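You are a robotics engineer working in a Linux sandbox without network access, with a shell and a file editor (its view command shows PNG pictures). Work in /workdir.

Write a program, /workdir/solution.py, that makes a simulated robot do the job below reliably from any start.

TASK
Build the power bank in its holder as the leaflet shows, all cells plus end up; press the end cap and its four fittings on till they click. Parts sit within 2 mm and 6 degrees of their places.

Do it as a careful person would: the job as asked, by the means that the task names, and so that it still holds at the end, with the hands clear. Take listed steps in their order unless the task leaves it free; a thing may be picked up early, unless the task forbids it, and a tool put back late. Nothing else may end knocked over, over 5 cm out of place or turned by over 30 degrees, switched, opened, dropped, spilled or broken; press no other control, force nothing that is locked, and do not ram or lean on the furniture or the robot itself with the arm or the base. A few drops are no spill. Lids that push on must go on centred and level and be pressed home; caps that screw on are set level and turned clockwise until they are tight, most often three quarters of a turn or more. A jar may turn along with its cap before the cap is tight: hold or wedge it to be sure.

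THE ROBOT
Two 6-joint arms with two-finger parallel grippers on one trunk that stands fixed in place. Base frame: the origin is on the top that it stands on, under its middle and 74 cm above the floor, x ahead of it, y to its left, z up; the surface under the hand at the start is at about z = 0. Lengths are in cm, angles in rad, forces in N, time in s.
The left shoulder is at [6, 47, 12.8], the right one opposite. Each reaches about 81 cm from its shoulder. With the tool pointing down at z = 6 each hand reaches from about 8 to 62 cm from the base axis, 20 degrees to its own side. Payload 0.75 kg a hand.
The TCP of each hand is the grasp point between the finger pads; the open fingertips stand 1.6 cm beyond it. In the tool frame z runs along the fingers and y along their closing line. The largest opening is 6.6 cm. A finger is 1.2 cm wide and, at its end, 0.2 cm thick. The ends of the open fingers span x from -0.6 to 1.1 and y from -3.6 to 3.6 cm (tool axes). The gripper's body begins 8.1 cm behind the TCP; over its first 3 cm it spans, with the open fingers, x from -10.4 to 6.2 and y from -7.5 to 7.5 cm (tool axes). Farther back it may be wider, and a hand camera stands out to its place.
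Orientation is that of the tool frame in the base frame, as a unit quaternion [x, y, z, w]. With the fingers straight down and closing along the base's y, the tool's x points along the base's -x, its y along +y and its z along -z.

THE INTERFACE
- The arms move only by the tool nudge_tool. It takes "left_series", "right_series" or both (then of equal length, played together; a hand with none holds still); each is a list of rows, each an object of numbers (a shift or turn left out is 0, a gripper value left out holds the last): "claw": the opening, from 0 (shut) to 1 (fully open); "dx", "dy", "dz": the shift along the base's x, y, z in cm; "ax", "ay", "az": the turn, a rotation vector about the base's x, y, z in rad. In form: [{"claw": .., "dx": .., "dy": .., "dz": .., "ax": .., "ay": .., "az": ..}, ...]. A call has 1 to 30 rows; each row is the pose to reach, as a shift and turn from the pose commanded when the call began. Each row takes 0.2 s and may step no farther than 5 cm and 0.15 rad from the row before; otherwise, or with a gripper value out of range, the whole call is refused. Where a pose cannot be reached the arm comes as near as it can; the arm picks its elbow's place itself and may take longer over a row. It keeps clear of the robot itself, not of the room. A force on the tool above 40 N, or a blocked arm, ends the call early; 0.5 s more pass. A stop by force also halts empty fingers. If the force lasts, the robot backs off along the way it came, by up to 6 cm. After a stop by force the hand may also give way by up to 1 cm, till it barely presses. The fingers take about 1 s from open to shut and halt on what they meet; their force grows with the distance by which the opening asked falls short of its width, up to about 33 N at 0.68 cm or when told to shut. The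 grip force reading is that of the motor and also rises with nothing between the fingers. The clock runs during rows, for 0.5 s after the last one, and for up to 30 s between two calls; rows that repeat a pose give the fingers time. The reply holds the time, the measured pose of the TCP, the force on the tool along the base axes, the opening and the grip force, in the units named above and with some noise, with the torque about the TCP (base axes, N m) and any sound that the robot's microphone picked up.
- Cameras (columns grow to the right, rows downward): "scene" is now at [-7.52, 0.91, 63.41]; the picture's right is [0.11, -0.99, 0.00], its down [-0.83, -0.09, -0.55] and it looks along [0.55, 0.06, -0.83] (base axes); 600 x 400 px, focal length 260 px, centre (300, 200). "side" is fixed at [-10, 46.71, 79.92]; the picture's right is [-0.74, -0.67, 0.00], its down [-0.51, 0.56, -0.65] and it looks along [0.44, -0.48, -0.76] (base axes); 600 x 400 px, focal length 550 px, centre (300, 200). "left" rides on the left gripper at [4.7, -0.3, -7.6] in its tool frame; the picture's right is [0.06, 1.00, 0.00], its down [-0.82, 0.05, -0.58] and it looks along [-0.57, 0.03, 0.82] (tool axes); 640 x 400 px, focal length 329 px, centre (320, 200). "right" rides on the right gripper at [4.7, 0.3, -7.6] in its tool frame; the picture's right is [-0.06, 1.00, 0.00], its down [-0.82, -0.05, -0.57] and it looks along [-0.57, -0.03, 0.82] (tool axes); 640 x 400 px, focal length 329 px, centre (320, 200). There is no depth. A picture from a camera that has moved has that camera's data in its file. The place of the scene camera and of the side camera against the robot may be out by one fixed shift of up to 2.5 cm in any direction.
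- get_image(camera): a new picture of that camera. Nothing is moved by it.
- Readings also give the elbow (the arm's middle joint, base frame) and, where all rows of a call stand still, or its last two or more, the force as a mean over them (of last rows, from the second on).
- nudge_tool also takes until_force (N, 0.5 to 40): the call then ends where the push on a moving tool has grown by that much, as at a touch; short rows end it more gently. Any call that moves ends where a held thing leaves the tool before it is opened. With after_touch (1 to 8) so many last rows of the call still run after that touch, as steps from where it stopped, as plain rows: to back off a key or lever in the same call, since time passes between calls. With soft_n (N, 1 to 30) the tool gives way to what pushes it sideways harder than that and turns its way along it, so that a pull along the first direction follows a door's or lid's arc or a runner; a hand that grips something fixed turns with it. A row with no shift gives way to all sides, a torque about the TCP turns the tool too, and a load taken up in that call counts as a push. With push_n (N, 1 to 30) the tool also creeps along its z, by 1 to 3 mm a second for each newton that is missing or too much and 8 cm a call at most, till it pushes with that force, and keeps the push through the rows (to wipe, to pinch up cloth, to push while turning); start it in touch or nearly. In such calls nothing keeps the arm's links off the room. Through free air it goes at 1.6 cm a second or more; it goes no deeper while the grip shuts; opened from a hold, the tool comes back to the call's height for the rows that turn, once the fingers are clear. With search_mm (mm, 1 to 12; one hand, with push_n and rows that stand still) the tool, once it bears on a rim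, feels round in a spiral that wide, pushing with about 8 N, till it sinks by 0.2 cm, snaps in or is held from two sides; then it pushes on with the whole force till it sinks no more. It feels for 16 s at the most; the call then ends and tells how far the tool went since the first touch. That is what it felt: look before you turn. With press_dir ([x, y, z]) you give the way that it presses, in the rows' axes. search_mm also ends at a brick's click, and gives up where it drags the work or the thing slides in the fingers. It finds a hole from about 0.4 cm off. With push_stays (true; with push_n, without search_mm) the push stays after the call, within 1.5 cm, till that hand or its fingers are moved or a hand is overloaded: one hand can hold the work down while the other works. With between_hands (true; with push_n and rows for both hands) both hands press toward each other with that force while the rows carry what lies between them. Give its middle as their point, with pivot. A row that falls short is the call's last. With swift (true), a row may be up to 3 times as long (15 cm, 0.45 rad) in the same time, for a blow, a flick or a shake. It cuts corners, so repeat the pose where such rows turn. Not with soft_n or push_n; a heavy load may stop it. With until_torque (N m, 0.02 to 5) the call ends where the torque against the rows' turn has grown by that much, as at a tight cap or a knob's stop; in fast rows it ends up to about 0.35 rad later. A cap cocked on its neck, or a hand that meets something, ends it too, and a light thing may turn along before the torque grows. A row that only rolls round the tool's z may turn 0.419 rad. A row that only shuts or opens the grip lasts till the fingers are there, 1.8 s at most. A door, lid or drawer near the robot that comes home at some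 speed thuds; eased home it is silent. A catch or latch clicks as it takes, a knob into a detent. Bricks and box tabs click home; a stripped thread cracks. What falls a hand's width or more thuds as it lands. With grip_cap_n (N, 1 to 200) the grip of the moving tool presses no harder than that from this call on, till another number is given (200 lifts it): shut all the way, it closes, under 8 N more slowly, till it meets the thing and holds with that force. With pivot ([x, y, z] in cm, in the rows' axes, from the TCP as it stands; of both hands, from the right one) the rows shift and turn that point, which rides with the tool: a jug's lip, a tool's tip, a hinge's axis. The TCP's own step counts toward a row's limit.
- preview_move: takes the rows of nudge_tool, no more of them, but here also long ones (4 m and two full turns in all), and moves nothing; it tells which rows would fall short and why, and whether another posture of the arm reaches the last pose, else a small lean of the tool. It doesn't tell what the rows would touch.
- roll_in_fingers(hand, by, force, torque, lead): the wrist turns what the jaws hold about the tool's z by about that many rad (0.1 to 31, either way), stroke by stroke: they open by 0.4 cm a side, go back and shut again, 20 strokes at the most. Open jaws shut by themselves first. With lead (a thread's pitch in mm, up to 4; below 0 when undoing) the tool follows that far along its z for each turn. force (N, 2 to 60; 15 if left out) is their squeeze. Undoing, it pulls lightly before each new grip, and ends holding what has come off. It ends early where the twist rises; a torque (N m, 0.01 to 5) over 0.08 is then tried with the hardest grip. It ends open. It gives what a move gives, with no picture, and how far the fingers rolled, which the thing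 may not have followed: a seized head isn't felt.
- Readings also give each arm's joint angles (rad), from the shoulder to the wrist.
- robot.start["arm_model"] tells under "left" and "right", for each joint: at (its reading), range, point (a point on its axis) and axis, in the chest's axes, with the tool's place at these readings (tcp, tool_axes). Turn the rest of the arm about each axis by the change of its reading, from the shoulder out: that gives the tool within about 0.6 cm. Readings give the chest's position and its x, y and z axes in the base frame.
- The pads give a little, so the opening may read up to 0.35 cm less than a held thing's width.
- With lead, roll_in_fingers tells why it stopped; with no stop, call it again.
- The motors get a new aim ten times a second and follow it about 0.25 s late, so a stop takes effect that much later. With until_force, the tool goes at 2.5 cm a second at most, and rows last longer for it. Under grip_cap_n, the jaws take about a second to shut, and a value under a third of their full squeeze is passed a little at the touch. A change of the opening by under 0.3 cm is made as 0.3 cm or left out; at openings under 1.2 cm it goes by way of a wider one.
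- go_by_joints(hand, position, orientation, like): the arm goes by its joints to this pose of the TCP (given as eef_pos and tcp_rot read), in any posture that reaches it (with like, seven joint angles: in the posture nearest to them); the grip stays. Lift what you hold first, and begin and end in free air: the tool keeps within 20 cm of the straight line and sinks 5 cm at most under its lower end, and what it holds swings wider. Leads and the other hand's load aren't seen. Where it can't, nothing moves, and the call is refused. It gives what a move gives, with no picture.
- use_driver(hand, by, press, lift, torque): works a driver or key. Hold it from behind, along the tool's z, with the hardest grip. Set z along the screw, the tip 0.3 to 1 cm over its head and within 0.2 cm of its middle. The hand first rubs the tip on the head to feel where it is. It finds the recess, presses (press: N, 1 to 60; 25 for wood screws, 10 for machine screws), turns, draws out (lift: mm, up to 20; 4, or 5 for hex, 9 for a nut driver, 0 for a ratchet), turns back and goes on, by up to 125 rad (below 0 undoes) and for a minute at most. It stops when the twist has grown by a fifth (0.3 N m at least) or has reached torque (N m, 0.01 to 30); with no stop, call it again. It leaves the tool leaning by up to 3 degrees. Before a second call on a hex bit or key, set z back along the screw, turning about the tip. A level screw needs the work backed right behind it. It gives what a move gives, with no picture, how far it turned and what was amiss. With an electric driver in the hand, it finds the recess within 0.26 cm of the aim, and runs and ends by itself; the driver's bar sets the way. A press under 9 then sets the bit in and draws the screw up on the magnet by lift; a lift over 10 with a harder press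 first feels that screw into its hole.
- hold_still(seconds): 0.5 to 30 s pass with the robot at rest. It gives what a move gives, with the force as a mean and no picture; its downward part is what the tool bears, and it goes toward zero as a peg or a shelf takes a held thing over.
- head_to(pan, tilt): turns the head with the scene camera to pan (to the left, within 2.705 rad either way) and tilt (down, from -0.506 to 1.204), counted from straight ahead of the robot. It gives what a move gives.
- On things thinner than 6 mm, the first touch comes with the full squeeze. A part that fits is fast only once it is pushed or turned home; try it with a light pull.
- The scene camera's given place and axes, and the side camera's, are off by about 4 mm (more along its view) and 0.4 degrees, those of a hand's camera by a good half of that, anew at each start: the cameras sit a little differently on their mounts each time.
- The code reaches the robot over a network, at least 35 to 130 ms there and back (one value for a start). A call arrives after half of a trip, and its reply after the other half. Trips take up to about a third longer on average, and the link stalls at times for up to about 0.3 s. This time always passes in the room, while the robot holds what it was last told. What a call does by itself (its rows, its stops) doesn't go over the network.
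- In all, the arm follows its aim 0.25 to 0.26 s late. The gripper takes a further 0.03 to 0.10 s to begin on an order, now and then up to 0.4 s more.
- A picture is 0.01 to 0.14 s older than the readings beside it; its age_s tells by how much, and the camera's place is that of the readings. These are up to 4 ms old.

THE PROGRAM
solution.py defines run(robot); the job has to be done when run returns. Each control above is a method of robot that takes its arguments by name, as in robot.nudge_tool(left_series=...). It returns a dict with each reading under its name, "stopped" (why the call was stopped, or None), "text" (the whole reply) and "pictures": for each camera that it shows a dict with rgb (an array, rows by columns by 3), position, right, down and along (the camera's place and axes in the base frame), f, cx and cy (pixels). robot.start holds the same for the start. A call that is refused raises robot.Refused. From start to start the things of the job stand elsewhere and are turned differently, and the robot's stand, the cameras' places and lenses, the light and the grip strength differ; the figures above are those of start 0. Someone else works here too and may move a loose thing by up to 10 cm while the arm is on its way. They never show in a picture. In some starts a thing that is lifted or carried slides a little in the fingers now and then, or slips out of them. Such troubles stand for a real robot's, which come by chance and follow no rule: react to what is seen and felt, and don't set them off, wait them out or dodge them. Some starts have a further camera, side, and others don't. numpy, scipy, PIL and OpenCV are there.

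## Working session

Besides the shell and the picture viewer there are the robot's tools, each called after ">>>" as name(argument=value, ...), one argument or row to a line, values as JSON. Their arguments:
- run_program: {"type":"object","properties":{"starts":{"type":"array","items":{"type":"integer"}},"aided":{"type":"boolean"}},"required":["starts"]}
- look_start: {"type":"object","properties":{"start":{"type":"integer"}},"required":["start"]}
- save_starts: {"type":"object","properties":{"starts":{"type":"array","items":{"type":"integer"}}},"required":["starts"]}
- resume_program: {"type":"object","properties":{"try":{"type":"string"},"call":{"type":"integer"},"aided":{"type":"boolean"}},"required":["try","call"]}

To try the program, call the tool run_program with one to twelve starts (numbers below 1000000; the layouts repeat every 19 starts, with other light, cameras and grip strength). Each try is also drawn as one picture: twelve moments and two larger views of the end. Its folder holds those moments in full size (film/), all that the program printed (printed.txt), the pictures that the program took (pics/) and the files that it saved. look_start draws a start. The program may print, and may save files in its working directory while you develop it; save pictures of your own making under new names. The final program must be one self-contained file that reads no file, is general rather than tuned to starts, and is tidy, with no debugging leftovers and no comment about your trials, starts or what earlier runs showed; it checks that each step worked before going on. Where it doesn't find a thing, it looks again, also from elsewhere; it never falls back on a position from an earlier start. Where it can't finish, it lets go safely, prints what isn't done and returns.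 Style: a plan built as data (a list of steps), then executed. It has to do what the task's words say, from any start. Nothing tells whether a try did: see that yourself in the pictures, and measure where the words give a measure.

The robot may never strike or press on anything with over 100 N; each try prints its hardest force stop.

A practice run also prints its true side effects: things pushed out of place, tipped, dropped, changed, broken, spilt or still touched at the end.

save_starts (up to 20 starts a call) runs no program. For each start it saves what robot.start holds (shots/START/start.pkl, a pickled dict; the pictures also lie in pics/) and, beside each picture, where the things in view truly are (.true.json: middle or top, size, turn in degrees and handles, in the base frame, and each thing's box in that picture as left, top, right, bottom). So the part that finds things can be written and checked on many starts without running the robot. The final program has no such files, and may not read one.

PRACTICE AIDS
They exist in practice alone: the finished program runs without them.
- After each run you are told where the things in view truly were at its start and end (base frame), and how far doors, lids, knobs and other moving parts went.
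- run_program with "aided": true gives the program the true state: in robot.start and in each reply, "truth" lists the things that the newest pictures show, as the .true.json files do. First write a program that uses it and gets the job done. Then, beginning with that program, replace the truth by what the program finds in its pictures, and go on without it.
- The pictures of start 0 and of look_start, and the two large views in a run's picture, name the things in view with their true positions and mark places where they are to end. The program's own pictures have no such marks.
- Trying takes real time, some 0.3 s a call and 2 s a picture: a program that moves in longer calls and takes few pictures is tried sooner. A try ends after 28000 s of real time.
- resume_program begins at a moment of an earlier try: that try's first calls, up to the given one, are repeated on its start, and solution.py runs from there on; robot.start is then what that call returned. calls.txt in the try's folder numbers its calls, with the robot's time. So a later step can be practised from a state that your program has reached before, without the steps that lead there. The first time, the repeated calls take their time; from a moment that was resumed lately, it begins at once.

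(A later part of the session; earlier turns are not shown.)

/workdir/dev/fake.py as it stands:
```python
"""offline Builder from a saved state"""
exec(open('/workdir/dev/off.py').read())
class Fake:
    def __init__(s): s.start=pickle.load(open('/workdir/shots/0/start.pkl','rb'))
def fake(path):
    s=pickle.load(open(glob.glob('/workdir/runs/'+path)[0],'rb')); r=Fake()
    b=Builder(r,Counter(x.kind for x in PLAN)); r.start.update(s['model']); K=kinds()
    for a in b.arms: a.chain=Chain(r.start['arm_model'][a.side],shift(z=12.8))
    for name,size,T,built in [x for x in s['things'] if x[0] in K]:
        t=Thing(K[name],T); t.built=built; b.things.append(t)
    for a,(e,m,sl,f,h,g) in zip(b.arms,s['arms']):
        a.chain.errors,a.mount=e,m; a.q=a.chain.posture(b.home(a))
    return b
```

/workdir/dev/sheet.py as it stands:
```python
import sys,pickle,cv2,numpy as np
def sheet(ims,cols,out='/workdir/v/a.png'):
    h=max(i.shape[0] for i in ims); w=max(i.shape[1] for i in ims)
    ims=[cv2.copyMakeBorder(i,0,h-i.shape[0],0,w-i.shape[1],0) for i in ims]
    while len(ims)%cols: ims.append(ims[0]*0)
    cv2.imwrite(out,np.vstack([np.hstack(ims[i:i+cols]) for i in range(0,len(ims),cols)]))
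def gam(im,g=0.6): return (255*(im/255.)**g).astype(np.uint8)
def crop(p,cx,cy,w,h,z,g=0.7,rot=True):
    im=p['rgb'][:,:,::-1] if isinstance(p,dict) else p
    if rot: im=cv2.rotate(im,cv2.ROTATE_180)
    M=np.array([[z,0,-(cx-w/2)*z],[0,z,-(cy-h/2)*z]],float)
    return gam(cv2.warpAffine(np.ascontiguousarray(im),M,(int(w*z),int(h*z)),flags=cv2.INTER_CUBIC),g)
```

```bash
cd /workdir && cat src/10_geom.py src/20_solid.py src/30_parts.py src/90_plan.py src/95_run.py
```

```text
from collections import Counter
from contextlib import contextmanager, suppress
from dataclasses import dataclass
from functools import cached_property, partial
from itertools import islice, product, takewhile

import numpy as np
import cv2
from scipy.linalg import block_diag
from scipy.ndimage import gaussian_filter1d
from scipy.optimize import least_squares
from scipy.spatial.transform import Rotation

# ---------------------------------------------------------------- geometry
# Lengths are in cm.  A pose is a 4 x 4 matrix.

EX, EY, EZ = np.eye(3)
DEG = np.pi / 180


def unit(v):
    v = np.asarray(v, float)
    return v / np.maximum(np.linalg.norm(v, axis=-1, keepdims=True), 1e-12)


def wrap(angle, period=2 * np.pi):
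    return (angle + period / 2) % period - period / 2


def pose(t=(0, 0, 0), rot=None):
    T = np.eye(4)
    T[:3, 3] = t
    if rot is not None:
        T[:3, :3] = rot
    return T


def shift(x=0.0, y=0.0, z=0.0):
    return pose((x, y, z))


def turn(vector):
    return cv2.Rodrigues(np.asarray(vector, float))[0]


def turn_vector(rot):
    axis = np.array([rot[2, 1] - rot[1, 2], rot[0, 2] - rot[2, 0], rot[1, 0] - rot[0, 1]]) / 2
    sine, cosine = np.linalg.norm(axis), (np.trace(rot) - 1) / 2
    if cosine < -0.9:
        return Rotation.from_matrix(rot).as_rotvec()
    return axis * (np.arctan2(sine, cosine) / max(sine, 1e-12))


def spin(axis, angle):
    return pose(rot=turn(np.asarray(axis) * angle))


def flat(x, y, z, yaw=0.0):
    return shift(x, y, z) @ spin(EZ, yaw)


def inv(T):
    return pose(-T[:3, :3].T @ T[:3, 3], T[:3, :3].T)


def apply(T, points):
    return np.asarray(points, float) @ T[:3, :3].T + T[:3, 3]


def step6(v):
    """The pose of a shift and a rotation vector."""
    return pose(v[:3], turn(v[3:]))


def log6(T):
    return np.r_[T[:3, 3], turn_vector(T[:3, :3])]


def tidy(T):
    return step6(log6(T))


def gap6(A, B):
    """Shift and rotation vector, in base axes, that take pose A to pose B."""
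    return np.r_[B[:3, 3] - A[:3, 3], turn_vector(B[:3, :3] @ A[:3, :3].T)]


def moved(T, v):
    """Pose T after a shift and a turn about its own origin, both in base axes."""
    return pose(T[:3, 3] + v[:3], turn(v[3:]) @ T[:3, :3])


def raised(T, height):
    return shift(z=height) @ T


def tool_pose(point, heading, lean=0.0):
    """The tool with its camera looking toward `heading`, and its fingers leaning that way by `lean`."""
    return pose(point) @ spin(EZ, heading) @ spin(EY, np.pi - lean)


def yaw_of(T):
    return np.arctan2(T[1, 0], T[0, 0])


def level(T):
    return flat(*T[:3, 3], yaw_of(T))


def tilt_of(T):
    return np.arccos(np.clip(T[2, 2], -1, 1))


# ---------------------------------------------------------------- shapes

COLOUR = dict(
    wood=(.70, .57, .40), teal=(.12, .58, .63), steel=(.27, .27, .29), base=(.20, .20, .21),
    bore=(.03, .03, .03), brass=(.72, .57, .25), white=(.85, .85, .85), grey=(.45, .45, .45),
    purple=(.45, .30, .68), orange=(.85, .47, .17), green=(.13, .38, .22), blue=(.12, .28, .60),
    red=(.75, .15, .13), yellow=(.85, .75, .27), black=(.10, .10, .10), brown=(.45, .30, .20),
    tin=(.55, .55, .55), gold=(.62, .52, .25), navy=(.06, .12, .30))


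def paint(name, light=1.0):
    """Red, green and blue of a colour in that light, and its number."""
    return (*(light * c for c in COLOUR[name]), list(COLOUR).index(name))


def disc(r, x=0.0, y=0.0, n=24):
    a = np.arange(n) * 2 * np.pi / n
    return np.c_[np.cos(a), np.sin(a)] * r / np.cos(np.pi / n) ** (2 / 3) + (x, y)


def rect(w, h, x=0.0, y=0.0, r=0.0):
    quarters = []
    for k, (sx, sy) in enumerate(((1, 1), (-1, 1), (-1, -1), (1, -1))):
        a = (k + np.linspace(0, 1, 5 if r else 1)) * np.pi / 2
        quarters.append(np.c_[np.cos(a), np.sin(a)] * r + (sx * (w / 2 - r) + x, sy * (h / 2 - r) + y))
    return np.vstack(quarters)


class Slab:
    """An outline with holes, drawn out from z0 to z1.  `edges` tells which of its edges are fitted:
    t(op), b(ottom), v(ertical), h(ole tops), f(eet of holes).  A rounded slab shows only its outline."""

    def __init__(self, outline, z0, z1, colour, holes=(), side=None, wall=None, edges='tbvhf', rounded=False):
        rings = [np.asarray(outline, float)] + [h[::-1] for h in holes]
        self.a = np.vstack(rings)
        self.e = np.vstack([np.roll(r, -1, 0) - r for r in rings])
        self.before = np.vstack([r - np.roll(r, 1, 0) for r in rings])
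        self.in_hole = np.arange(len(self.a)) >= len(rings[0])
        self.z0, self.z1, self.edges = z0, z1, edges
        self.lo, self.hi = np.r_[self.a.min(0), z0], np.r_[self.a.max(0), z1]
        light = (0.85, 0.85, 0.85) if rounded else (1.0, 0.6, 0.48)
        self.paint = np.array([paint(c or colour, lit) for c, lit in zip((colour, side, wall), light)])

    def cast(self, o, d):
        """For rays from o along d: the indices of those that hit, their range and their colour."""
        with np.errstate(divide='ignore', invalid='ignore'):
            t0, t1 = (self.lo - o) / d, (self.hi - o) / d
            leave = np.maximum(t0, t1).min(1)
            rays = np.flatnonzero((np.minimum(t0, t1).max(1) <= leave) & (leave > 0))
            if not len(rays):
                return rays, rays, np.zeros((0, 4))
            d = d[rays]
            w = self.a - o[:2]
            det = d[:, :1] * self.e[:, 1] - d[:, 1:2] * self.e[:, 0]
            t = (w[:, 0] * self.e[:, 1] - w[:, 1] * self.e[:, 0]) / det
            s = (w[:, 0] * d[:, 1:2] - w[:, 1] * d[:, :1]) / det
            crosses = (s >= 0) & (s < 1)
            z = o[2] + t * d[:, 2:]
            walls = np.where(crosses & (t > 0) & (z >= self.z0) & (z <= self.z1), t, np.inf)
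            nearest = walls.argmin(1)
            reach, face = walls.min(1), 1 + self.in_hole[nearest]
            lid = ((self.z1 if o[2] > self.z1 else self.z0) - o[2]) / d[:, 2]
            on_lid = ((crosses & (t > lid[:, None])).sum(1) % 2 == 1) & (lid > 0) & (lid < reach)
        reach, face = np.where(on_lid, lid, reach), np.where(on_lid, 0, face)
        hit = np.isfinite(reach)
        return rays[hit], reach[hit], self.paint[face[hit]]

    def samples(self, eye, pitch):
        """Points along the edges that may show from the eye, with their directions."""
        length = np.linalg.norm(self.e, axis=1)
        along = np.arange(pitch / 2, length.sum(), pitch)
        k = np.searchsorted(np.cumsum(length), along)
        part = (along - np.cumsum(length)[k]) / length[k] + 1
        xy, way = self.a[k] + self.e[k] * part[:, None], np.c_[unit(self.e[k]), np.zeros(len(k))]
        points, ways = [np.zeros((0, 3))], [np.zeros((0, 3))]
        for key, z, hole in (('t', self.z1, False), ('b', self.z0, False),
                             ('h', self.z1, True), ('f', self.z0, True)):
            if key in self.edges:
                pick = self.in_hole[k] == hole
                points.append(np.c_[xy[pick], np.full(pick.sum(), z)])
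                ways.append(way[pick])
        if 'v' in self.edges:
            to_eye = eye[:2] - self.a
            faces = [e[:, 1] * to_eye[:, 0] - e[:, 0] * to_eye[:, 1] > 0 for e in (self.e, self.before)]
            z = np.arange(self.z0 + min(pitch, self.z1 - self.z0) / 2, self.z1, pitch)
            for corner in self.a[(faces[0] != faces[1]) & ~self.in_hole]:
                points.append(np.c_[np.tile(corner, (len(z), 1)), z])
                ways.append(np.tile(EZ, (len(z), 1)))
        return np.vstack(points), np.vstack(ways)


class Body:
    """A shape at a pose."""

    def __init__(self, slabs, T):
        self.slabs, self.T = slabs, T

    @property
    def pos(self):
        return self.T[:3, 3]

    def cast(self, origin, dirs, reach, colour):
        """Updates range and colour of those rays that meet this body first."""
        o, d = apply(inv(self.T), origin), dirs @ self.T[:3, :3]
        for slab in self.slabs:
            rays, t, paint = slab.cast(o, d)
            first = t < reach[rays]
            reach[rays[first]], colour[rays[first]] = t[first], paint[first]

# ---------------------------------------------------------------- the parts (x is the long axis, z = 0 the foot)

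CORNERS = ((1, 1), (1, -1), (-1, 1), (-1, -1))
BORES = (np.arange(6) - 2.5) * 2.058
PORTS, WINDOW, BUTTON, LENS = (-4.41, -2.0), 0.8, 3.3, 5.0


def decal(outline, z, colour, edges='t'):
    return Slab(outline, z - 0.01, z + 0.002, colour, edges=edges)


def corner_pieces(x, y, inner, thick, length, *rest, **more):
    """An L-shaped piece in each corner of the rectangle (+-x, +-y)."""
    ell = np.array([(x, inner), (x, y), (x - length, y), (x - length, y - thick[1]),
                    (x - thick[0], y - thick[1]), (x - thick[0], inner)])
    return [Slab((ell * (sx, sy))[::sx * sy], *rest, **more) for sx, sy in CORNERS]


def knob(colour, stem):
    return [Slab(disc(0.59), 0.51, 1.04, colour, rounded=True), Slab(disc(stem, n=12), 0, 0.51, colour, rounded=True)]


@dataclass(eq=False)
class Kind:
    """`colour` is what it is found by, `lies` the turns about x and y in which it may rest, `turns` in how many turns
    about z it looks the same (0: in all), `tip` how low the fingertips grip it and `leans` how the hand may lean."""
    name: str
    size: tuple
    slabs: list
    colour: str = 'plain'
    lies: tuple = ((0, 0),)
    turns: int = 2
    tip: float = 0.0
    leans: tuple = (0, 6, 12, -6)

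    @cached_property
    def corners(self):
        return np.vstack([np.c_[s.a, np.full(len(s.a), z)][~s.in_hole] for s in self.slabs for z in (s.z0, s.z1)])

    @cached_property
    def rests(self):
        return [self.resting(spin(EX, x * DEG) @ spin(EY, y * DEG)) for x, y in self.lies]

    def resting(self, rot):
        """Its pose when it lies on the ground turned like this, with its middle over the origin."""
        return pose((*-apply(rot, (0, 0, self.size[2] / 2))[:2], -apply(rot, self.corners)[:, 2].min())) @ rot


TUMBLES = (0, 0), (76, 0), (-76, 0), (180, 0)
MAT = Kind('mat', (68, 28, 0.3), [Slab(rect(68, 28, r=1.0), 0, 0.3, 'teal', edges='tb')], 'teal')
LEAFLET = Kind('leaflet', (42, 1, 29.7), [Slab(rect(42, 0.05), 0, 29.7, 'white', edges='bv', rounded=True)], lies=((-27, 0),))
RACK = Kind('rack', (12.4, 9.2, 1.5), [
    Slab(rect(12.4, 9.2), 0, 1.5, 'white', [disc(1.0, x, y) for x in (-4.2, 0, 4.2) for y in (-2.7, 2.7)], edges='tbv')])
HOLDER = Kind('holder', (17, 8, 0.8), [
    Slab(rect(17, 8, r=0.57), 0, 0.77, 'steel'),
    *corner_pieces(7.408, 2.293, 0.17, (0.72, 0.72), 2.119, 0.77, 2.0, 'brass')])
BASE = Kind('base', (14.8, 3.6, 2.39), [
    Slab(rect(13.1, 2.9, r=0.45), 0, 1.2, 'base', edges=''),
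    Slab(rect(12.638, 2.417, r=0.3), 1.2, 2.39, 'base', [disc(0.939, x) for x in BORES], wall='bore', edges='h')])
CELL = Kind('cell', (1.82, 1.82, 6.5), [
    Slab(disc(0.91), 0.06, 6.44, 'purple', rounded=True), Slab(disc(0.665), 6.44, 6.5, 'white', edges='t'),
    Slab(disc(0.665), 0, 0.06, 'tin', edges='')], 'purple', ((0, 0), (90, 0)), turns=0, tip=4.7, leans=(10, 18, 26, 0, -8))
SPACER = Kind('spacer', (12.63, 2.44, 1.36), [
    Slab(rect(12.63, 2.44, r=0.25), 0, 0.72, 'orange', [rect(12.0, 1.9)], edges='bv'),
    Slab(rect(12.63, 2.44, r=0.25), 0.72, 0.82, 'orange', [disc(0.41, x) for x in BORES], edges='thf'),
    *corner_pieces(6.228, 1.181, 0.4, (0.3, 0.15), 0.9, 0.82, 1.36, 'orange', edges='t'),
    *[Slab(rect(1.5, 0.35, 5.1 * sx, 0.85 * sy), 0.82, 1.1, 'orange', edges='') for sx, sy in CORNERS]],
    'orange', tip=0.2, leans=(6, 12, 0, 18, -6))
STRIP = Kind('contact strip', (11.22, 1.11, 0.28), [
    Slab(rect(11.22, 1.11), 0, 0.23, 'brown'), Slab(rect(11.0, 0.8), 0.23, 0.29, 'tin', edges=''),
    *[decal(disc(0.19, x, n=12), 0.29, 'gold') for x in BORES]], turns=1, tip=-0.06)
BOARD = Kind('board', (11.83, 2.02, 0.8), [
    Slab(rect(11.83, 2.02, r=0.12), 0, 0.16, 'green', edges='tb'),
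    *[Slab(rect(1.45, 0.725, x), 0.16, 0.805, 'tin', side='green', edges='t') for x in (-4.425, -2.013)],
    Slab(rect(2.257, 1.464, WINDOW), 0.16, 0.395, 'black', [rect(2.1, 1.3, WINDOW)]),
    Slab(rect(0.615, 0.615, 3.313), 0.16, 0.495, 'tin', side='green', edges='t'),
    Slab(disc(0.205, 5.05, n=12), 0.16, 0.745, 'white')], 'green', turns=1, tip=-0.15)
GAUGE = Kind('gauge', (2.02, 1.22, 0.6), [
    Slab(rect(2.02, 1.22), 0, 0.6, 'white'), decal(rect(1.805, 0.995), 0.6, 'base')], turns=1, tip=0.33)
SLEEVE = Kind('sleeve', (13.16, 2.89, 7.1), [
    Slab(rect(13.16, 2.89, r=0.47), 0, 7.1, 'blue', [rect(12.815, 2.545, r=0.3)], wall='navy', edges='tbvh')],
    'blue', tip=5.0, leans=(10, 18, 26, 0))
CAP = Kind('end cap', (13.16, 2.93, 1.0), [
    Slab(rect(13.16, 2.93, r=0.52), 0.155, 1.0, 'white', edges='tbv'), Slab(rect(12.6, 2.4), 0, 0.155, 'grey', edges=''),
    *[decal(rect(1.27, 0.565, x), 1.0, 'base') for x in PORTS], decal(rect(2.18, 1.275, 0.81), 1.0, 'black'),
    decal(disc(0.347, BUTTON, n=16), 1.0, 'base'), decal(disc(0.395, LENS, n=16), 1.0, 'base')],
    turns=1, tip=0.3, leans=(6, 12, 0, 18))
RED = Kind('red button', (1.2, 1.2, 1.15), knob('red', 0.3), 'red', TUMBLES, turns=0, tip=0.65)
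YELLOW = Kind('yellow lens', (1.2, 1.2, 1.15), knob('yellow', 0.35), 'yellow', TUMBLES, turns=0, tip=0.65)
COVER = Kind('port cover', (1.68, 0.99, 1.05), [
    Slab(rect(1.68, 0.98, r=0.12), 0.56, 1.01, 'black', rounded=True),
    Slab(rect(1.18, 0.5), 0, 0.56, 'black', rounded=True)], 'dark', (*TUMBLES, (0, 78), (0, -78)), tip=0.65)


class Thing(Body):
    """One part of a kind, where it was last seen."""

    def __init__(self, kind, T):
        super().__init__(kind.slabs, T)
        self.kind, self.built = kind, False

    @property
    def middle(self):
        return apply(self.T, (0, 0, self.kind.size[2] / 2))

    def outline(self):
        """Points all over its box."""
        x, y, z = (np.linspace(-s / 2, s / 2, int(s / 1.5) + 2) for s in self.kind.size)
        grid = np.stack(np.meshgrid(x, y, z + self.kind.size[2] / 2), -1).reshape(-1, 3)
        return grid * (1, 1, 1) if self.kind.turns else grid * (0.8, 0.8, 1)

    def distance(self, points):
        half = np.array(self.kind.size) / 2
        p = np.abs(apply(inv(self.T), points) - (0, 0, half[2]))
        if self.kind.turns:
            out = p - half
        else:
            out = np.c_[np.hypot(p[:, 0], p[:, 1]) - half[0], p[:, 2] - half[2]]
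        return np.linalg.norm(np.maximum(out, 0), axis=1) + np.minimum(out.max(1), 0)
# ---------------------------------------------------------------- the plan

@dataclass
class Step:
    """A part goes to `at` in the frame of the first of the parts `on`, guided over the last `depth` of its way down.
    It comes down `beside` that place while a neighbour is in the way, and may end off by `play`."""
    kind: Kind
    on: tuple
    at: tuple
    depth: float
    click: bool = False
    beside: float = 0.0
    play: float = 0.18


PLAN = [*[Step(CELL, (BASE,), (x, 0, 0.4), 2.0, beside=-0.4, play=0.35) for x in BORES[::-1]],
        Step(SPACER, (BASE, CELL), (0, 0, 6.25), 0.7, play=0.22),
        Step(STRIP, (SPACER,), (0, 0, 0.84), 0.55),
        Step(BOARD, (SPACER, STRIP), (0, 0, 1.1), 0.3),
        Step(GAUGE, (BOARD,), (WINDOW, 0, 0.16), 0.25, play=0.13),
        Step(SLEEVE, (SPACER, BOARD, GAUGE), (0, 0, -5.0), 6.4, play=0.25),
        Step(CAP, (SLEEVE,), (0, 0, 6.95), 0.4, True),
        Step(RED, (CAP,), (BUTTON, 0, 0.47), 0.55, True),
        Step(YELLOW, (CAP,), (LENS, 0, 0.47), 0.55, True),
        *[Step(COVER, (CAP,), (x, 0, 0.47), 0.55, True) for x in PORTS]]
def run(robot):
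    builder, done = Builder(robot, Counter(step.kind for step in PLAN)), 0
    try:
        builder.find_fixtures()
        for step in PLAN:
            if not builder.do(step):
                print('The %s sits in its place, but it has not been heard to click.' % step.kind.name)
            done += 1
        print('The power bank is built.')
    except (Trouble, robot.Refused) as trouble:
        print('Stopped: %s.  Not done: %s.' % (trouble, ', '.join(step.kind.name for step in PLAN[done:])))
    for finish in (builder.empty_hands, *[partial(builder.park, arm) for arm in builder.arms]):
        with suppress(Trouble, robot.Refused):
            finish()
```

```bash
cd /workdir && cat src/50_arm.py src/60_bench.py
```

```text
# ---------------------------------------------------------------- the arms

class Trouble(Exception):
    """A step went wrong.  `lost` is the thing, if any, whose place is no longer known."""

    def __init__(self, what, lost=None):
        super().__init__(what)
        self.lost = lost


class NoWay(Trouble):
    """The arm cannot get there."""


class Chain:
    """The kinematics of one arm, with the errors of its joint readings."""

    JOINTS = [0, 1, 3, 4, 5, 6]
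    UNSURE = np.r_[[2.5 * DEG] * 6, [0.6 * DEG] * 4, [0.5] * 3, [0.4 * DEG] * 3]

    def __init__(self, model, chest):
        self.at, self.range, points, axes = (np.array(model[key], float)[self.JOINTS]
                                             for key in ('at', 'range', 'point', 'axis'))
        self.points, self.axes = apply(chest, points), unit(axes) @ chest[:3, :3].T
        self.home = chest @ pose(model['tcp'], Rotation.from_matrix(np.array(model['tool_axes']).T).as_matrix())
        self.shoulder = self.points[1]
        self.errors = np.zeros(len(self.UNSURE))

    def nominal(self, q):
        """The tool's pose, its Jacobian and the places of the joints, if the readings were true."""
        R, t, axes, points = np.eye(3), np.zeros(3), [], []
        for axis, point, angle in zip(self.axes, self.points, q - self.at):
            axes.append(R @ axis)
            points.append(R @ point + t)
            R = R @ turn(axis * angle)
            t = points[-1] - R @ point
        T, axes, points = pose(t, R) @ self.home, np.array(axes), np.array(points)
        return T, np.vstack([np.cross(axes, T[:3, 3] - points).T, axes.T]), points

    def bent(self, q, errors=None):
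        """The same with the errors: offsets of the joints, their sag under gravity and a shift of the whole arm."""
        errors = self.errors if errors is None else errors
        T, J, _ = self.nominal(q)
        lever = (J[2] - 12 * np.cross(J[3:].T, T[:3, 2])[:, 2]) / 50
        T, J, points = self.nominal(q + errors[:6] + np.r_[0, errors[6:10], 0] * lever)
        return step6(errors[10:]) @ T, J, points

    def tool(self, q):
        return self.bent(q)[0]

    def solve(self, T, q, model=None):
        """The joints near q that bring the tool to T, or None."""
        for _ in range(20):
            now, J, _ = (model or self.bent)(q)
            dq = np.linalg.solve(J + 1e-9 * np.eye(6), gap6(now, T))
            size = np.abs(dq).max()
            q = q + dq * min(1.0, 0.5 / max(size, 1e-9))
            if size < 2e-5:
                return q
        return None

    def posture(self, T):
        """The joints for T with the elbow up and the wrist bent down, or None if a joint would be near its end."""
        wrist = T[:3, 3] - 20 * T[:3, 2] - self.shoulder
        if np.linalg.norm(wrist) > 59.0:
            return None
        q = self.at.copy()
        before = self.points[4] - self.shoulder
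        q[0] = wrap(q[0] + (np.arctan2(wrist[1], wrist[0]) - np.arctan2(before[1], before[0])) * self.axes[0, 2])
        q[1:5] = 0.4, 1.1, 0.0, 1.5
        now, J, _ = self.nominal(q)
        spun = now[:3, :3].T @ T[:3, :3]
        q[5] += np.arctan2(spun[1, 0] - spun[0, 1], spun[0, 0] + spun[1, 1]) * np.sign(J[3:, 5] @ now[:3, 2])
        q = self.solve(T, q)
        if q is None:
            return None
        q[5] = wrap(q[5])
        return q if self.usable(q, 0.08) else None

    def usable(self, q, margin):
        """Whether the posture is clear of the joints' ends and of awkward folds, with the elbow over the robot's stand."""
        inside = (q > self.range[:, 0] + margin).all() and (q < self.range[:, 1] - margin).all()
        elbow = abs(self.shoulder[1]) + (8.0 - 30.6 * np.sin(q[1] + 0.2)) * np.sin(q[0]) + 3 * abs(np.cos(q[0]))
        bent = q[2] > 0.25 + 3.5 * margin and q[4] > 0.2 + margin and abs(q[3]) < 1.8 - margin
        return inside and bent and elbow < 58.5 - 6 * margin


class Arm:
    """Moves one arm.  Friction keeps each joint behind its aim, so the aim is set that far ahead (`slack`)."""

    BAND = np.array([2.2, 14.0, 6.0, 3.5, 7.0, 3.5]) * 1e-3
    GIVE = np.array([0, 5.0, 5.0, 0, 20.0, 0]) * 1e-5  # rad for each N cm

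    def __init__(self, robot, side):
        self.robot, self.side = robot, side
        start = robot.start
        chest = pose(start['chest position'], Rotation.from_matrix(np.array(start['chest axes']).T).as_matrix())
        self.chain = Chain(start['arm_model'][side], chest)
        self.slack = np.zeros(6)
        self.held = self.grip = self.settled = None
        self.clicked = False
        self.take(start)
        self.full = self.width
        self.mount = inv(self.read) @ View(start['pictures'][side]).T

    def take(self, reply):
        self.reply = reply
        self.read = pose(reply[self.side + '_eef_pos'], Rotation.from_quat(reply[self.side + '_tcp_rot']).as_matrix())
        q = np.array(reply[self.side + '_joint angles'])[Chain.JOINTS]
        exact = self.chain.solve(self.read, q, self.chain.nominal)
        self.q = q if exact is None else exact
        self.width = reply[self.side + '_width']
        if self.held:
            self.held.T = self.T @ self.grip

    @property
    def T(self):
        return self.chain.tool(self.q)

    def bearing(self, point):
        """The direction from the shoulder to the point."""
        return np.arctan2(*(point - self.chain.shoulder)[1::-1])

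    def view(self):
        view = View(self.robot.get_image(camera=self.side)['pictures'][self.side], self.T @ self.mount)
        view.hand = Fingers(view, self.mount, self.width)
        return view

    def send(self, rows, width=None, **how):
        """Runs rows of shifts and turns; tells whether they ran to their end."""
        series = [dict(zip(('dx', 'dy', 'dz', 'ax', 'ay', 'az'), map(float, row))) for row in rows]
        if width is not None:
            series = [dict(row, claw=float(np.clip(width / self.full, 0, 1))) for row in series]
        self.take(self.robot.nudge_tool(**{self.side + '_series': series}, **how))
        self.clicked |= any(sound in str(self.reply.get('heard')) for sound in ('snap', 'click'))
        if self.reply['stopped']:
            self.slack = np.zeros(6)
        return not self.reply['stopped']

    def jaws(self, width):
        return self.send(np.zeros((2, 6)), width)

    def relax(self):
        """Takes the slack out of the aim, so that the arm does not creep on."""
        row, self.slack = -self.chain.nominal(self.q)[1] @ self.slack, np.zeros(6)
        self.send([row])

    def press(self):
        """Leans straight down, 3 N harder each time, till it clicks; then eases off."""
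        J = self.chain.nominal(self.q)[1]
        row, count = -3 * J @ (J[2] * self.GIVE), 0
        while count < 16 and not self.clicked and np.linalg.norm(self.reply[self.side + '_force']) < 35:
            if not self.send([row]):
                return
            count += 1
        if count:
            self.send(np.linspace(0, -count * row, 5)[1:])

    def follow(self, path, width=None, rest=0):
        """Runs through a list of joint angles, and rests for some rows at its end."""
        path = list(path) + [path[-1]] * rest
        for first in range(0, len(path), 28):
            origin, before, rows = self.chain.tool(self.q + self.slack), path[first - 1] if first else self.q, []
            last = np.zeros(6)
            for q in path[first:first + 28]:
                self.slack = np.where(np.abs(q - before) > 3e-4, np.sign(q - before) * self.BAND, self.slack)
                step = gap6(origin, self.chain.tool(q + self.slack)) - last
                last = last + step / max(1.0, np.linalg.norm(step[:3]) / 4.8, np.linalg.norm(step[3:]) / 0.14)
                rows.append(last)
                before = q
            if not self.send(rows, width):
                return False
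        return True

    def error(self, T, point):
        """The shift of a point in the tool's frame, and the turn, that are missing to pose T."""
        return gap6(self.T @ pose(point), T @ pose(point))

    def creep(self, want, **how):
        """A short shift and turn of the tool.  The arm ignores tiny turns, so a turn starts with a wiggle."""
        turning, roll = want[3:].any(), self.T[:3, 2]
        used, J = np.repeat([1, turning], 3), self.chain.nominal(self.q)[1]
        n = int(np.ceil(max(np.linalg.norm(want[:3]) / 0.5, np.linalg.norm(want[3:]) / 0.05, 0.5)))
        shares, wiggle = np.arange(1, n + 1)[:, None] / n, np.zeros((n + turning, 6))
        if turning:
            shares = np.vstack([shares[:1] / 2, shares])
            wiggle[:-1, 3:] = roll * 0.02
        step = want.copy()
        for _ in range(25):
            rows, slack = shares * step + wiggle, self.slack
            aims = np.linalg.solve(J, rows.T).T
            for change in np.diff(aims, axis=0, prepend=0):
                slack = np.clip(slack + change, -self.BAND, self.BAND)
            step += (want - J @ (aims[-1] - slack + self.slack)) * used
        before = self.q
        if not self.send(rows, **how):
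            return False
        went = self.q - before
        self.slack = np.where((np.abs(went) > 4e-3) & (not turning), np.sign(went) * self.BAND, slack)
        return True

    def steer(self, T, point, turning=False, gain=1.0):
        """One short step down that brings a point in the tool's frame to where it is at pose T."""
        want = self.error(T, point) * np.r_[gain, gain, 1, [turning] * 3]
        want[2] = min(want[2], -0.05)
        want[:3] -= np.cross(want[3:], self.T[:3, :3] @ point)
        if not self.creep(want):
            raise Trouble('the hand met something')
        return self.error(T, point)

    def line(self, T, cm=1.0, q=None):
        """The joint angles along the straight way to T, as far as the arm reaches."""
        path = [self.q if q is None else q]
        start = self.chain.tool(path[0])
        gap = gap6(start, T)
        n = int(np.ceil(max(np.linalg.norm(gap[:3]) / cm, np.linalg.norm(gap[3:]) / 0.07, 0.5)))
        for k in range(1, n + 1):
            q = self.chain.solve(moved(start, gap * k / n), path[-1])
            if q is None or not self.chain.usable(q, 0.02):
                break
            path.append(q)
        return path[1:] or path

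    def arc(self, start, goal):
        """The joint angles between two postures, all joints in step, easing in and out."""
        speeds = np.array([self.chain.nominal(q)[1] @ (goal - start) for q in np.linspace(start, goal, 5)])
        n = max(np.linalg.norm(speeds[:, :3], axis=1).max() / 3.0, np.linalg.norm(speeds[:, 3:], axis=1).max() / 0.1)
        steps = np.r_[0.5, np.ones(int(n)), 0.5]
        return [start + (goal - start) * part for part in np.cumsum(steps) / steps.sum()]
# ---------------------------------------------------------------- the bench: what is where, and how the arms get there

def facing(rot, point, seen_at):
    """The tool's pose, turned as `rot`, that has the point at these tool coordinates."""
    return pose(point - rot[:3, :3] @ seen_at, rot[:3, :3])


class Bench:
    def __init__(self, robot):
        self.robot = robot
        self.arms = [Arm(robot, side) for side in ('left', 'right')]
        self.things = list(POLE)

    def all(self, kind):
        return [thing for thing in self.things if thing.kind is kind]

    def one(self, kind):
        return self.all(kind)[0]

    def others(self, *these):
        return [thing for thing in self.things if thing not in these]

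    def nearest(self, point):
        return sorted(self.arms, key=lambda arm: np.linalg.norm(point - arm.chain.shoulder))

    # -- moving

    def fits(self, arm, T, width, *ignored, load=None):
        """The room that the arm has at pose T; less than none if it is out of reach."""
        q = arm.chain.posture(T)
        return -9.0 if q is None else room(arm, q, width, self.others(arm.held, *ignored), load)

    def viewpoints(self, arm, T, point, seen_at, swings=(0, 30, -30, 60, -60, 90, -90)):
        """Free poses, turned much as T, that have the point near these tool coordinates; the likest first."""
        outward = np.cross(unit((point - arm.chain.shoulder) * (1, 1, 0)), EZ)
        for swing, side, farther, lean in product(swings, (1, 0), (0, 2, 4, 7), (0, 8, -8, 16, -16, 25, -25)):
            rot = spin(outward, lean * DEG) @ spin(EZ, swing * DEG) @ T
            look = facing(rot, point, np.multiply(seen_at, (1, side, 1)) + (-0.5 * farther, 0, farther))
            if self.fits(arm, look, arm.full) > 1.0:
                yield look

    def first_view(self, arm, looks):
        """A list with a picture from the first of these poses that the open hand can get to."""
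        for look in islice(looks, 5):
            with suppress(NoWay):
                self.travel(arm, look, arm.full)
                return [arm.view()]
        return []

    def look_at(self, arm, T, point, seen_at):
        """A picture of the point, taken with the hand open and turned much as T."""
        for view in self.first_view(arm, self.viewpoints(arm, T, point, seen_at)):
            return view
        raise NoWay('the %s hand cannot get a view' % arm.side)

    def park(self, arm):
        if np.linalg.norm(arm.T[:3, 3] - self.home(arm)[:3, 3]) > 6:
            self.go(arm, self.home(arm), None if arm.held else arm.full, 0)

    def travel(self, arm, T, width=None, rest=2):
        for other in self.arms:
            if other is not arm:
                self.park(other)
        self.go(arm, T, width, rest)

    def go(self, arm, T, width, rest):
        goal = arm.chain.posture(T)
        path = goal is not None and route(arm, goal, max(width or 0, arm.width), self.others(arm.held))
        if not path:
            raise NoWay('the %s arm has no free way' % arm.side)
        if width is not None:
            rest = max(rest, int(abs(width - arm.width) + 1) - len(path))
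        if not arm.follow(path, width, rest):
            raise Trouble('the %s arm was stopped: %s' % (arm.side, arm.reply['stopped']))

    @staticmethod
    def home(arm):
        return tool_pose(arm.chain.shoulder * (1, 0.9, 0) + (18, 0, 24), 0)

    # -- measuring

    def locate(self, views, things, cm, deg, slide=0):
        """Fits the things, as one, to the views.  They may be off by these shifts and turns along and about the
        base axes.  Returns how well the views agree with the result."""
        lead, view = things[0], views[-1]
        if slide:
            edges = [e for e in (Edges(view, thing, self.things) for thing in things) if len(e)]
            if not edges:
                return 0.0
            point = apply(edges[0].body.T, edges[0].p.mean(0))
            jump = pose(view.on_level(view.project(point) + best_slide(edges, slide), point[2]) - point)
            for thing in things:
                thing.T = jump @ thing.T
        turns = np.broadcast_to(deg, 3) * (1, 1, lead.kind.turns > 0 or abs(lead.T[2, 2]) < 0.9)
        frees = [Free(things, pose(lead.middle), spread(cm, turns))]
        for v in views:
            apart = np.linalg.norm(gap6(v.T, view.T) * (0.01, 0.01, 0.01, 1, 1, 1))
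            frees.append(Free([v], v.T, spread(0.01 + 0.15 * apart, 0.04 + 0.3 * apart)))
        poses, start = [v.T for v in views], lead.T
        agreement = pooled(refine(list(product(views, things)), frees, self.things, (8, 6, 4, 3, 2, 2) if slide else (4, 3, 2, 2)))
        for v, T in zip(views, poses):
            v.T = T
        if not lead.kind.turns:
            lead.T = lead.T @ spin(EZ, -yaw_of(inv(start) @ lead.T))
        return agreement

    def track(self, views, view, things, cm, deg):
        """Adds the view to the list and fits the things to it, if it shows them near their places."""
        before = [thing.T for thing in things]
        best, poses = 0.45, before
        for slide in (0, 10, 30):
            for thing, T in zip(things, before):
                thing.T = T
            overall = self.locate([*views, view], things, cm, deg, slide)
            mark = min(overall, pooled([Edges(view, thing, self.things) for thing in things])) - slide / 300
            if mark > best:
                best, poses = mark, [thing.T for thing in things]
            if best > 0.72:
                break
        for thing, T in zip(things, poses):
            thing.T = T
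        views += [view] * (poses is not before)

    def calibrate(self, arm, first):
        """Looks at the holder from several sides and fits the errors of the arm's readings and of its camera's mount."""
        holder, base, chain, mount = self.one(HOLDER), self.one(BASE), arm.chain, arm.mount
        guess = holder.T
        ahead = arm.bearing(holder.pos)
        inward = np.sign(chain.shoulder[1])
        unsure = np.r_[chain.UNSURE, [0.25] * 3, [0.3 * DEG] * 3, np.array([3, 3, 0.1]) * (1 if first else 1e-4)]
        x, shots = np.zeros(len(unsure)), []

        def unpack(x):
            return x[:16], mount @ step6(x[16:22]), guess @ flat(x[22], x[23], 0, x[24])

        def misfit(x):
            errors, camera, place = unpack(x)
            found = [weight @ log6(inv(seen) @ inv(place) @ chain.bent(q, errors)[0] @ camera) for q, seen, weight, _ in shots]
            return np.concatenate(found + [shot[3].misfit(camera) * 0.7 for shot in shots[2:]] + [x / unsure])

        for heading, lean, height, width in ((10, 12, 20, 6.6), (0, 8, 11, 6.6), (50, 0, 10, 6.6), (100, -10, 10, 5.2),
                                             (-40, 10, 10, 6.6), (-85, -10, 10, 4), (0, 35, 10, 6.6), (-25, 20, 15, 2.5),
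                                             (10, 12, 20, 1)):
            aim = np.array([4.7 - (height + 7.6) * np.tan((21 if width > 4.5 else 14) * DEG), 0, height])
            options = [raised(facing(tool_pose((0, 0, 0), ahead + heading * DEG * inward, (lean + more) * DEG), base.middle, aim), up)
                       for up in (0, 2, 4) for more in (0, 8 if abs(heading) < 90 else -8)]
            T = next((T for T in options if self.fits(arm, T, arm.full) > 1.5), None)
            if T is None:
                continue
            self.travel(arm, T, width, rest=3)
            view = arm.view()
            du, dv = best_slide([Edges(view, thing, self.things) for thing in (holder, base)], (75, 40, 40, 14)[min(len(shots), 3)]) / view.f
            view.T = view.T @ step6(np.array([0, 0, 0, dv, -du, 0]))
            free, play = Free([view], view.T, spread(1, 3)), Free([base], base.T, spread((0.03, 0.03, 0), (0, 0, 0.2)))
            edges = refine([(view, holder), (view, base)], [free, play], self.things, (12, 9, 6, 4, 3, 2))
            if edges[0].agreement() < 0.6:
                continue
            weight = np.linalg.inv(np.linalg.cholesky(free.cov + spread(0.008, 0.03)))
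            shots.append((arm.q, inv(holder.T) @ view.T, weight, view.hand))
            for shot in shots[2:]:
                shot[3].measure(arm.mount, 9 if len(shots) < 6 else 4)
            x = least_squares(misfit, x, x_scale=unsure, loss='soft_l1', f_scale=1.5, max_nfev=12).x
            chain.errors, arm.mount, holder.T = unpack(x)
            base.T = raised(holder.T, 0.8)
        if len(shots) < 5:
            raise Trouble('the %s hand could not see the holder well enough' % arm.side)
```

```bash
cd /workdir && cat dev/an33.py dev/off.py && python3 dev/an33.py 028_start76 1159,1161 19.65,4.17 'port cover' | cut -c1-200 && grep -v creep runs/028_start76/log.txt | grep -i -n "cover" | cut -c1-190 | head -30
```

```text
exec(open('/workdir/dev/fake.py').read())
run=sys.argv[1]; ns=list(map(int,sys.argv[2].split(','))); near=np.array(list(map(float,sys.argv[3].split(',')))+[1.]); kind=kinds()[sys.argv[4]]
views=[lv(run,n) for n in ns]; b=Builder(Fake(),Counter(x.kind for x in PLAN)); b.things=[t for t in views[-1].things if t.kind.name!='what may stand there' and not (t.kind is kind and not t.built and np.linalg.norm(t.middle-near)<2)]
found=[(*g,v) for v in views for g in guesses(v,kind,b.things,near)]; ims=[]
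for score,T,view in sorted(found,key=lambda g:-g[0])[:15]:
    middle=Thing(kind,T).middle
    for level in b.levels(Thing(kind,T)):
        t=Thing(kind,pose(along_sight(view,middle,middle[2]+level-.3)-middle)@T); up0=t.T[:3,2]
        a=b.settle(views,t,.4); print(view.n,'score %.2f'%score,level,'up',up0,'->',t.T[:3,2],t.T[:3,0],t.middle,'agree %.2f mark %.2f'%(a,.5*score+a))
        if len(ims)<16:
            for v in views: ims.append(cv2.resize(around(v,overlay(v,[Edges(v,t,b.things)],4),t.middle,200,200,4),None,fx=1,fy=1))
sheet(ims,4)
"""offline helpers: exec the src files, load stored views"""
import glob,pickle,sys
sys.path.insert(0,'/workdir/dev')
for _f in sorted(glob.glob('/workdir/src/*.py')): exec(compile(open(_f).read(),_f,'exec'))
from sheet import sheet,crop
np.set_printoptions(precision=2,suppress=True,linewidth=200)
def kinds(): return {k.name:k for k in globals().values() if isinstance(k,Kind)}
def lv(run,n):
    d=pickle.load(open(glob.glob('/workdir/runs/%s*/v%04d.pkl'%(run,n))[0],'rb'))
    rgb=cv2.imdecode(d['png'],1); v=View(dict(rgb=rgb,f=d['f'],cx=rgb.shape[1]/2,cy=rgb.shape[0]/2,right=EX,down=EY,along=EZ,position=(0,0,0)),d['T'])
    if d['side']!='scene': v.hand=Fingers(v,d['mount'],d['width'])
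    K=kinds(); th=[]
    for name,size,T,built in d['things']:
        t=Thing(K.get(name) or Kind(name,size,[]),T); t.built=built; th.append(t)
    v.things=th; v.held=None if d['held'] is None else th[d['held']]; v.tool=d['tool']; v.n=n; v.d=d
    return v
def numbers(run): return sorted(int(f[-8:-4]) for f in glob.glob('/workdir/runs/%s*/v*.pkl'%run))
def v6(g): return '%s mm %s deg'%(np.round(g[:3]*10,1),np.round(g[3:]/DEG,1))
def overlay(view,edges,z=2,rot=True,g=.7):
    im=(np.clip(view.rgb[:,:,::-1],0,1)**g*255).astype(np.uint8); im=cv2.resize(im,None,fx=z,fy=z,interpolation=cv2.INTER_CUBIC)
    for e in edges:
        if not len(e): continue
        e.measure(2.0); uv=e.project()[0]; err=e.misfit()[0]
        for p,r,s in zip(uv,err,e.sure):
            q=(p+.5)*z-.5
            cv2.circle(im,(int(q[0]*16),int(q[1]*16)),16,(0,255,0) if s>0 and abs(r)<.6 else (0,255,255) if s>0 and abs(r)<1.2 else (0,0,255),-1,cv2.LINE_AA,4)
    return cv2.rotate(im,cv2.ROTATE_180) if rot else im
def around(view,im,point,w,h,z=2,rot=True):
    u,v=(view.project(point)+.5)*z
    if rot: u,v=im.shape[1]-u,im.shape[0]-v
    return cv2.getRectSubPix(im,(w,h),(float(u),float(v)))
1161 score 0.93 0.0 up [ 0.35 -0.91  0.21] -> [ 0.38 -0.91  0.17] [ 0.02 -0.17 -0.98] [19.69  4.33  0.91] agree 0.58 mark 1.04
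1161 score 0.73 0.0 up [0.98 0.   0.21] -> [ 0.98 -0.02  0.21] [-0.21  0.05  0.98] [19.72  4.58  0.85] agree 0.55 mark 0.91
1159 score 0.71 0.0 up [ 0.23 -0.95  0.21] -> [ 0.3  -0.94  0.17] [ 0.01 -0.17 -0.98] [19.73  4.3   0.89] agree 0.59 mark 0.95
1159 score 0.66 0.0 up [-0. -0. -1.] -> [ 0. -0. -1.] [ 0.24 -0.97  0.  ] [20.01  4.08  0.48] agree 0.47 mark 0.80
1159 score 0.65 0.0 up [ 0.98 -0.08  0.21] -> [ 0.98 -0.06  0.17] [-0.18 -0.03  0.98] [19.78  4.3   0.62] agree 0.33 mark 0.65
1159 score 0.63 0.0 up [0. 0. 1.] -> [0. 0. 1.] [ 0.17 -0.99  0.  ] [19.93  4.11  0.54] agree 0.39 mark 0.71
1159 score 0.63 0.0 up [-0.86 -0.44  0.24] -> [-0.89 -0.37  0.25] [ 0.39 -0.92  0.02] [19.87  4.12  0.37] agree 0.47 mark 0.78
1159 score 0.62 0.0 up [0.97 0.03 0.24] -> [0.97 0.02 0.23] [ 0.02 -1.   -0.  ] [19.84  4.12  0.47] agree 0.30 mark 0.61
1161 score 0.60 0.0 up [ 0.39 -0.89  0.24] -> [ 0.41 -0.88  0.23] [-0.9  -0.43 -0.02] [19.6   4.15  0.45] agree 0.44 mark 0.74
1161 score 0.59 0.0 up [-0. -0. -1.] -> [ 0.  0. -1.] [ 0.52 -0.85 -0.  ] [20.09  4.09  0.48] agree 0.43 mark 0.72
1161 score 0.57 0.0 up [-0.63 -0.74  0.24] -> [-0.57 -0.77  0.28] [ 0.8  -0.6  -0.02] [19.82  4.09  0.48] agree 0.27 mark 0.55
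1161 score 0.57 0.0 up [0. 0. 1.] -> [-0. -0.  1.] [ 0.59 -0.81 -0.  ] [19.77  4.05  0.52] agree 0.45 mark 0.74
26:  FOUND port cover [16.9  -0.93  0.56] z 0.03 tilt 0 yaw 177 ['0.59', '1.00']
27:  FOUND port cover [19.66  4.23  0.87] z 0.78 tilt 80 yaw -126 ['0.83', '0.71']
582:STEP 14 port cover 1106 time 1796 cpu 109
583: PICK 1106 port cover left [16.9  -0.93  0.56] tilt 0 gap 1.4 tool z [-0.  0. -1.]
584:  locate 1110 port cover agree 1.00 moved [ 0.2 -0.5 -0.3] mm [-0.1 -0.1 -0.8] deg at [16.92 -0.98  0.  ] tilt 0.1
585:  locate 1112 port cover agree 1.00 moved [-0.2  0.  -0.2] mm [-0.1 -0.2 -0.1] deg at [16.9  -0.97 -0.02] tilt 0.3
586:  locate 1112 port cover agree 1.00 moved [ 0.2 -0.1 -0. ] mm [-1.  -1.9  0. ] deg at [16.92 -0.99 -0.02] tilt 2.4
587:  locate 1112 port cover agree 1.00 moved [-0.1  0.1 -0.1] mm [-0.  -0.  -0.1] deg at [16.9  -0.97 -0.01] tilt 0.1
588:  locate 1115 port cover agree 1.00 moved [-0.2 -0.1 -0.1] mm [-0.  -0.1 -0.1] deg at [16.88 -0.98 -0.02] tilt 0.1
604:  locate 1152 port cover agree 1.00 moved [-0.4  0.7  0.1] mm [-0.  -0.   0.1] deg at [29.64  2.77  9.97] tilt 0.0
605:  locate 1152 port cover agree 1.00 moved [ 0.2 -0.4 -0.8] mm [ 0.9 -0.3  0.5] deg at [29.66  2.73  9.88] tilt 1.0
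606:  locate 1154 port cover agree 1.00 moved [ 0.1  0.1 -0. ] mm [-0. -0. -0.] deg at [29.66  2.74  9.88] tilt 1.0
607:  locate 1154 port cover agree 1.00 moved [-0.1  0.1 -0.2] mm [1.4 0.  0.1] deg at [29.65  2.75  9.87] tilt 2.4
609:RESULT port cover True [ 0.3 -0.  -1. ] mm [0.4 2.4 0.6] deg
611:STEP 15 port cover 1154 time 1845 cpu 112
612: PICK 1154 port cover left [19.66  4.23  0.87] tilt 80 gap 1.4 tool z [-0.31 -0.64 -0.71]
613:  locate 1156 port cover agree 0.43 moved [-0.2 -0.6  0.1] mm [ 0.   0.1 -1.3] deg at [19.42  3.71  0.79] tilt 80.2
614:PRINT 1156 the port cover is not where it was; trying again
749:PRINT 1489 the port cover is nowhere to be seen; trying again
814:  FOUND port cover [19.7   4.4   0.85] z 0.75 tilt 79 yaw -53 ['0.62', '0.75']
817: PICK 1619 port cover right [19.7   4.4   0.85] tilt 79 gap 1.4 tool z [-0. -0. -1.]
818:  locate 1622 port cover agree 0.59 moved [ 0.  -0.7 -0. ] mm [ 0.  -0.1  1.4] deg at [19.48  4.8   0.75] tilt 79.5
819:  locate 1624 port cover agree 0.46 moved [0.9 0.2 0.3] mm [ 0.   0.1 -4. ] deg at [19.57  4.82  0.78] tilt 79.5
820:PRINT 1624 the port cover is not where it was; trying again
953:PRINT 1959 the port cover is nowhere to be seen; trying again
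1084:PRINT 2292 the port cover is nowhere to be seen; trying again
1219:PRINT 2625 the port cover is nowhere to be seen; trying again
1352:PRINT 2956 the port cover is nowhere to be seen; trying again
1483:PRINT 3289 the port cover is nowhere to be seen; trying again
1492:PRINT 3289 Stopped: too many tries have failed.  Not done: port cover.
```

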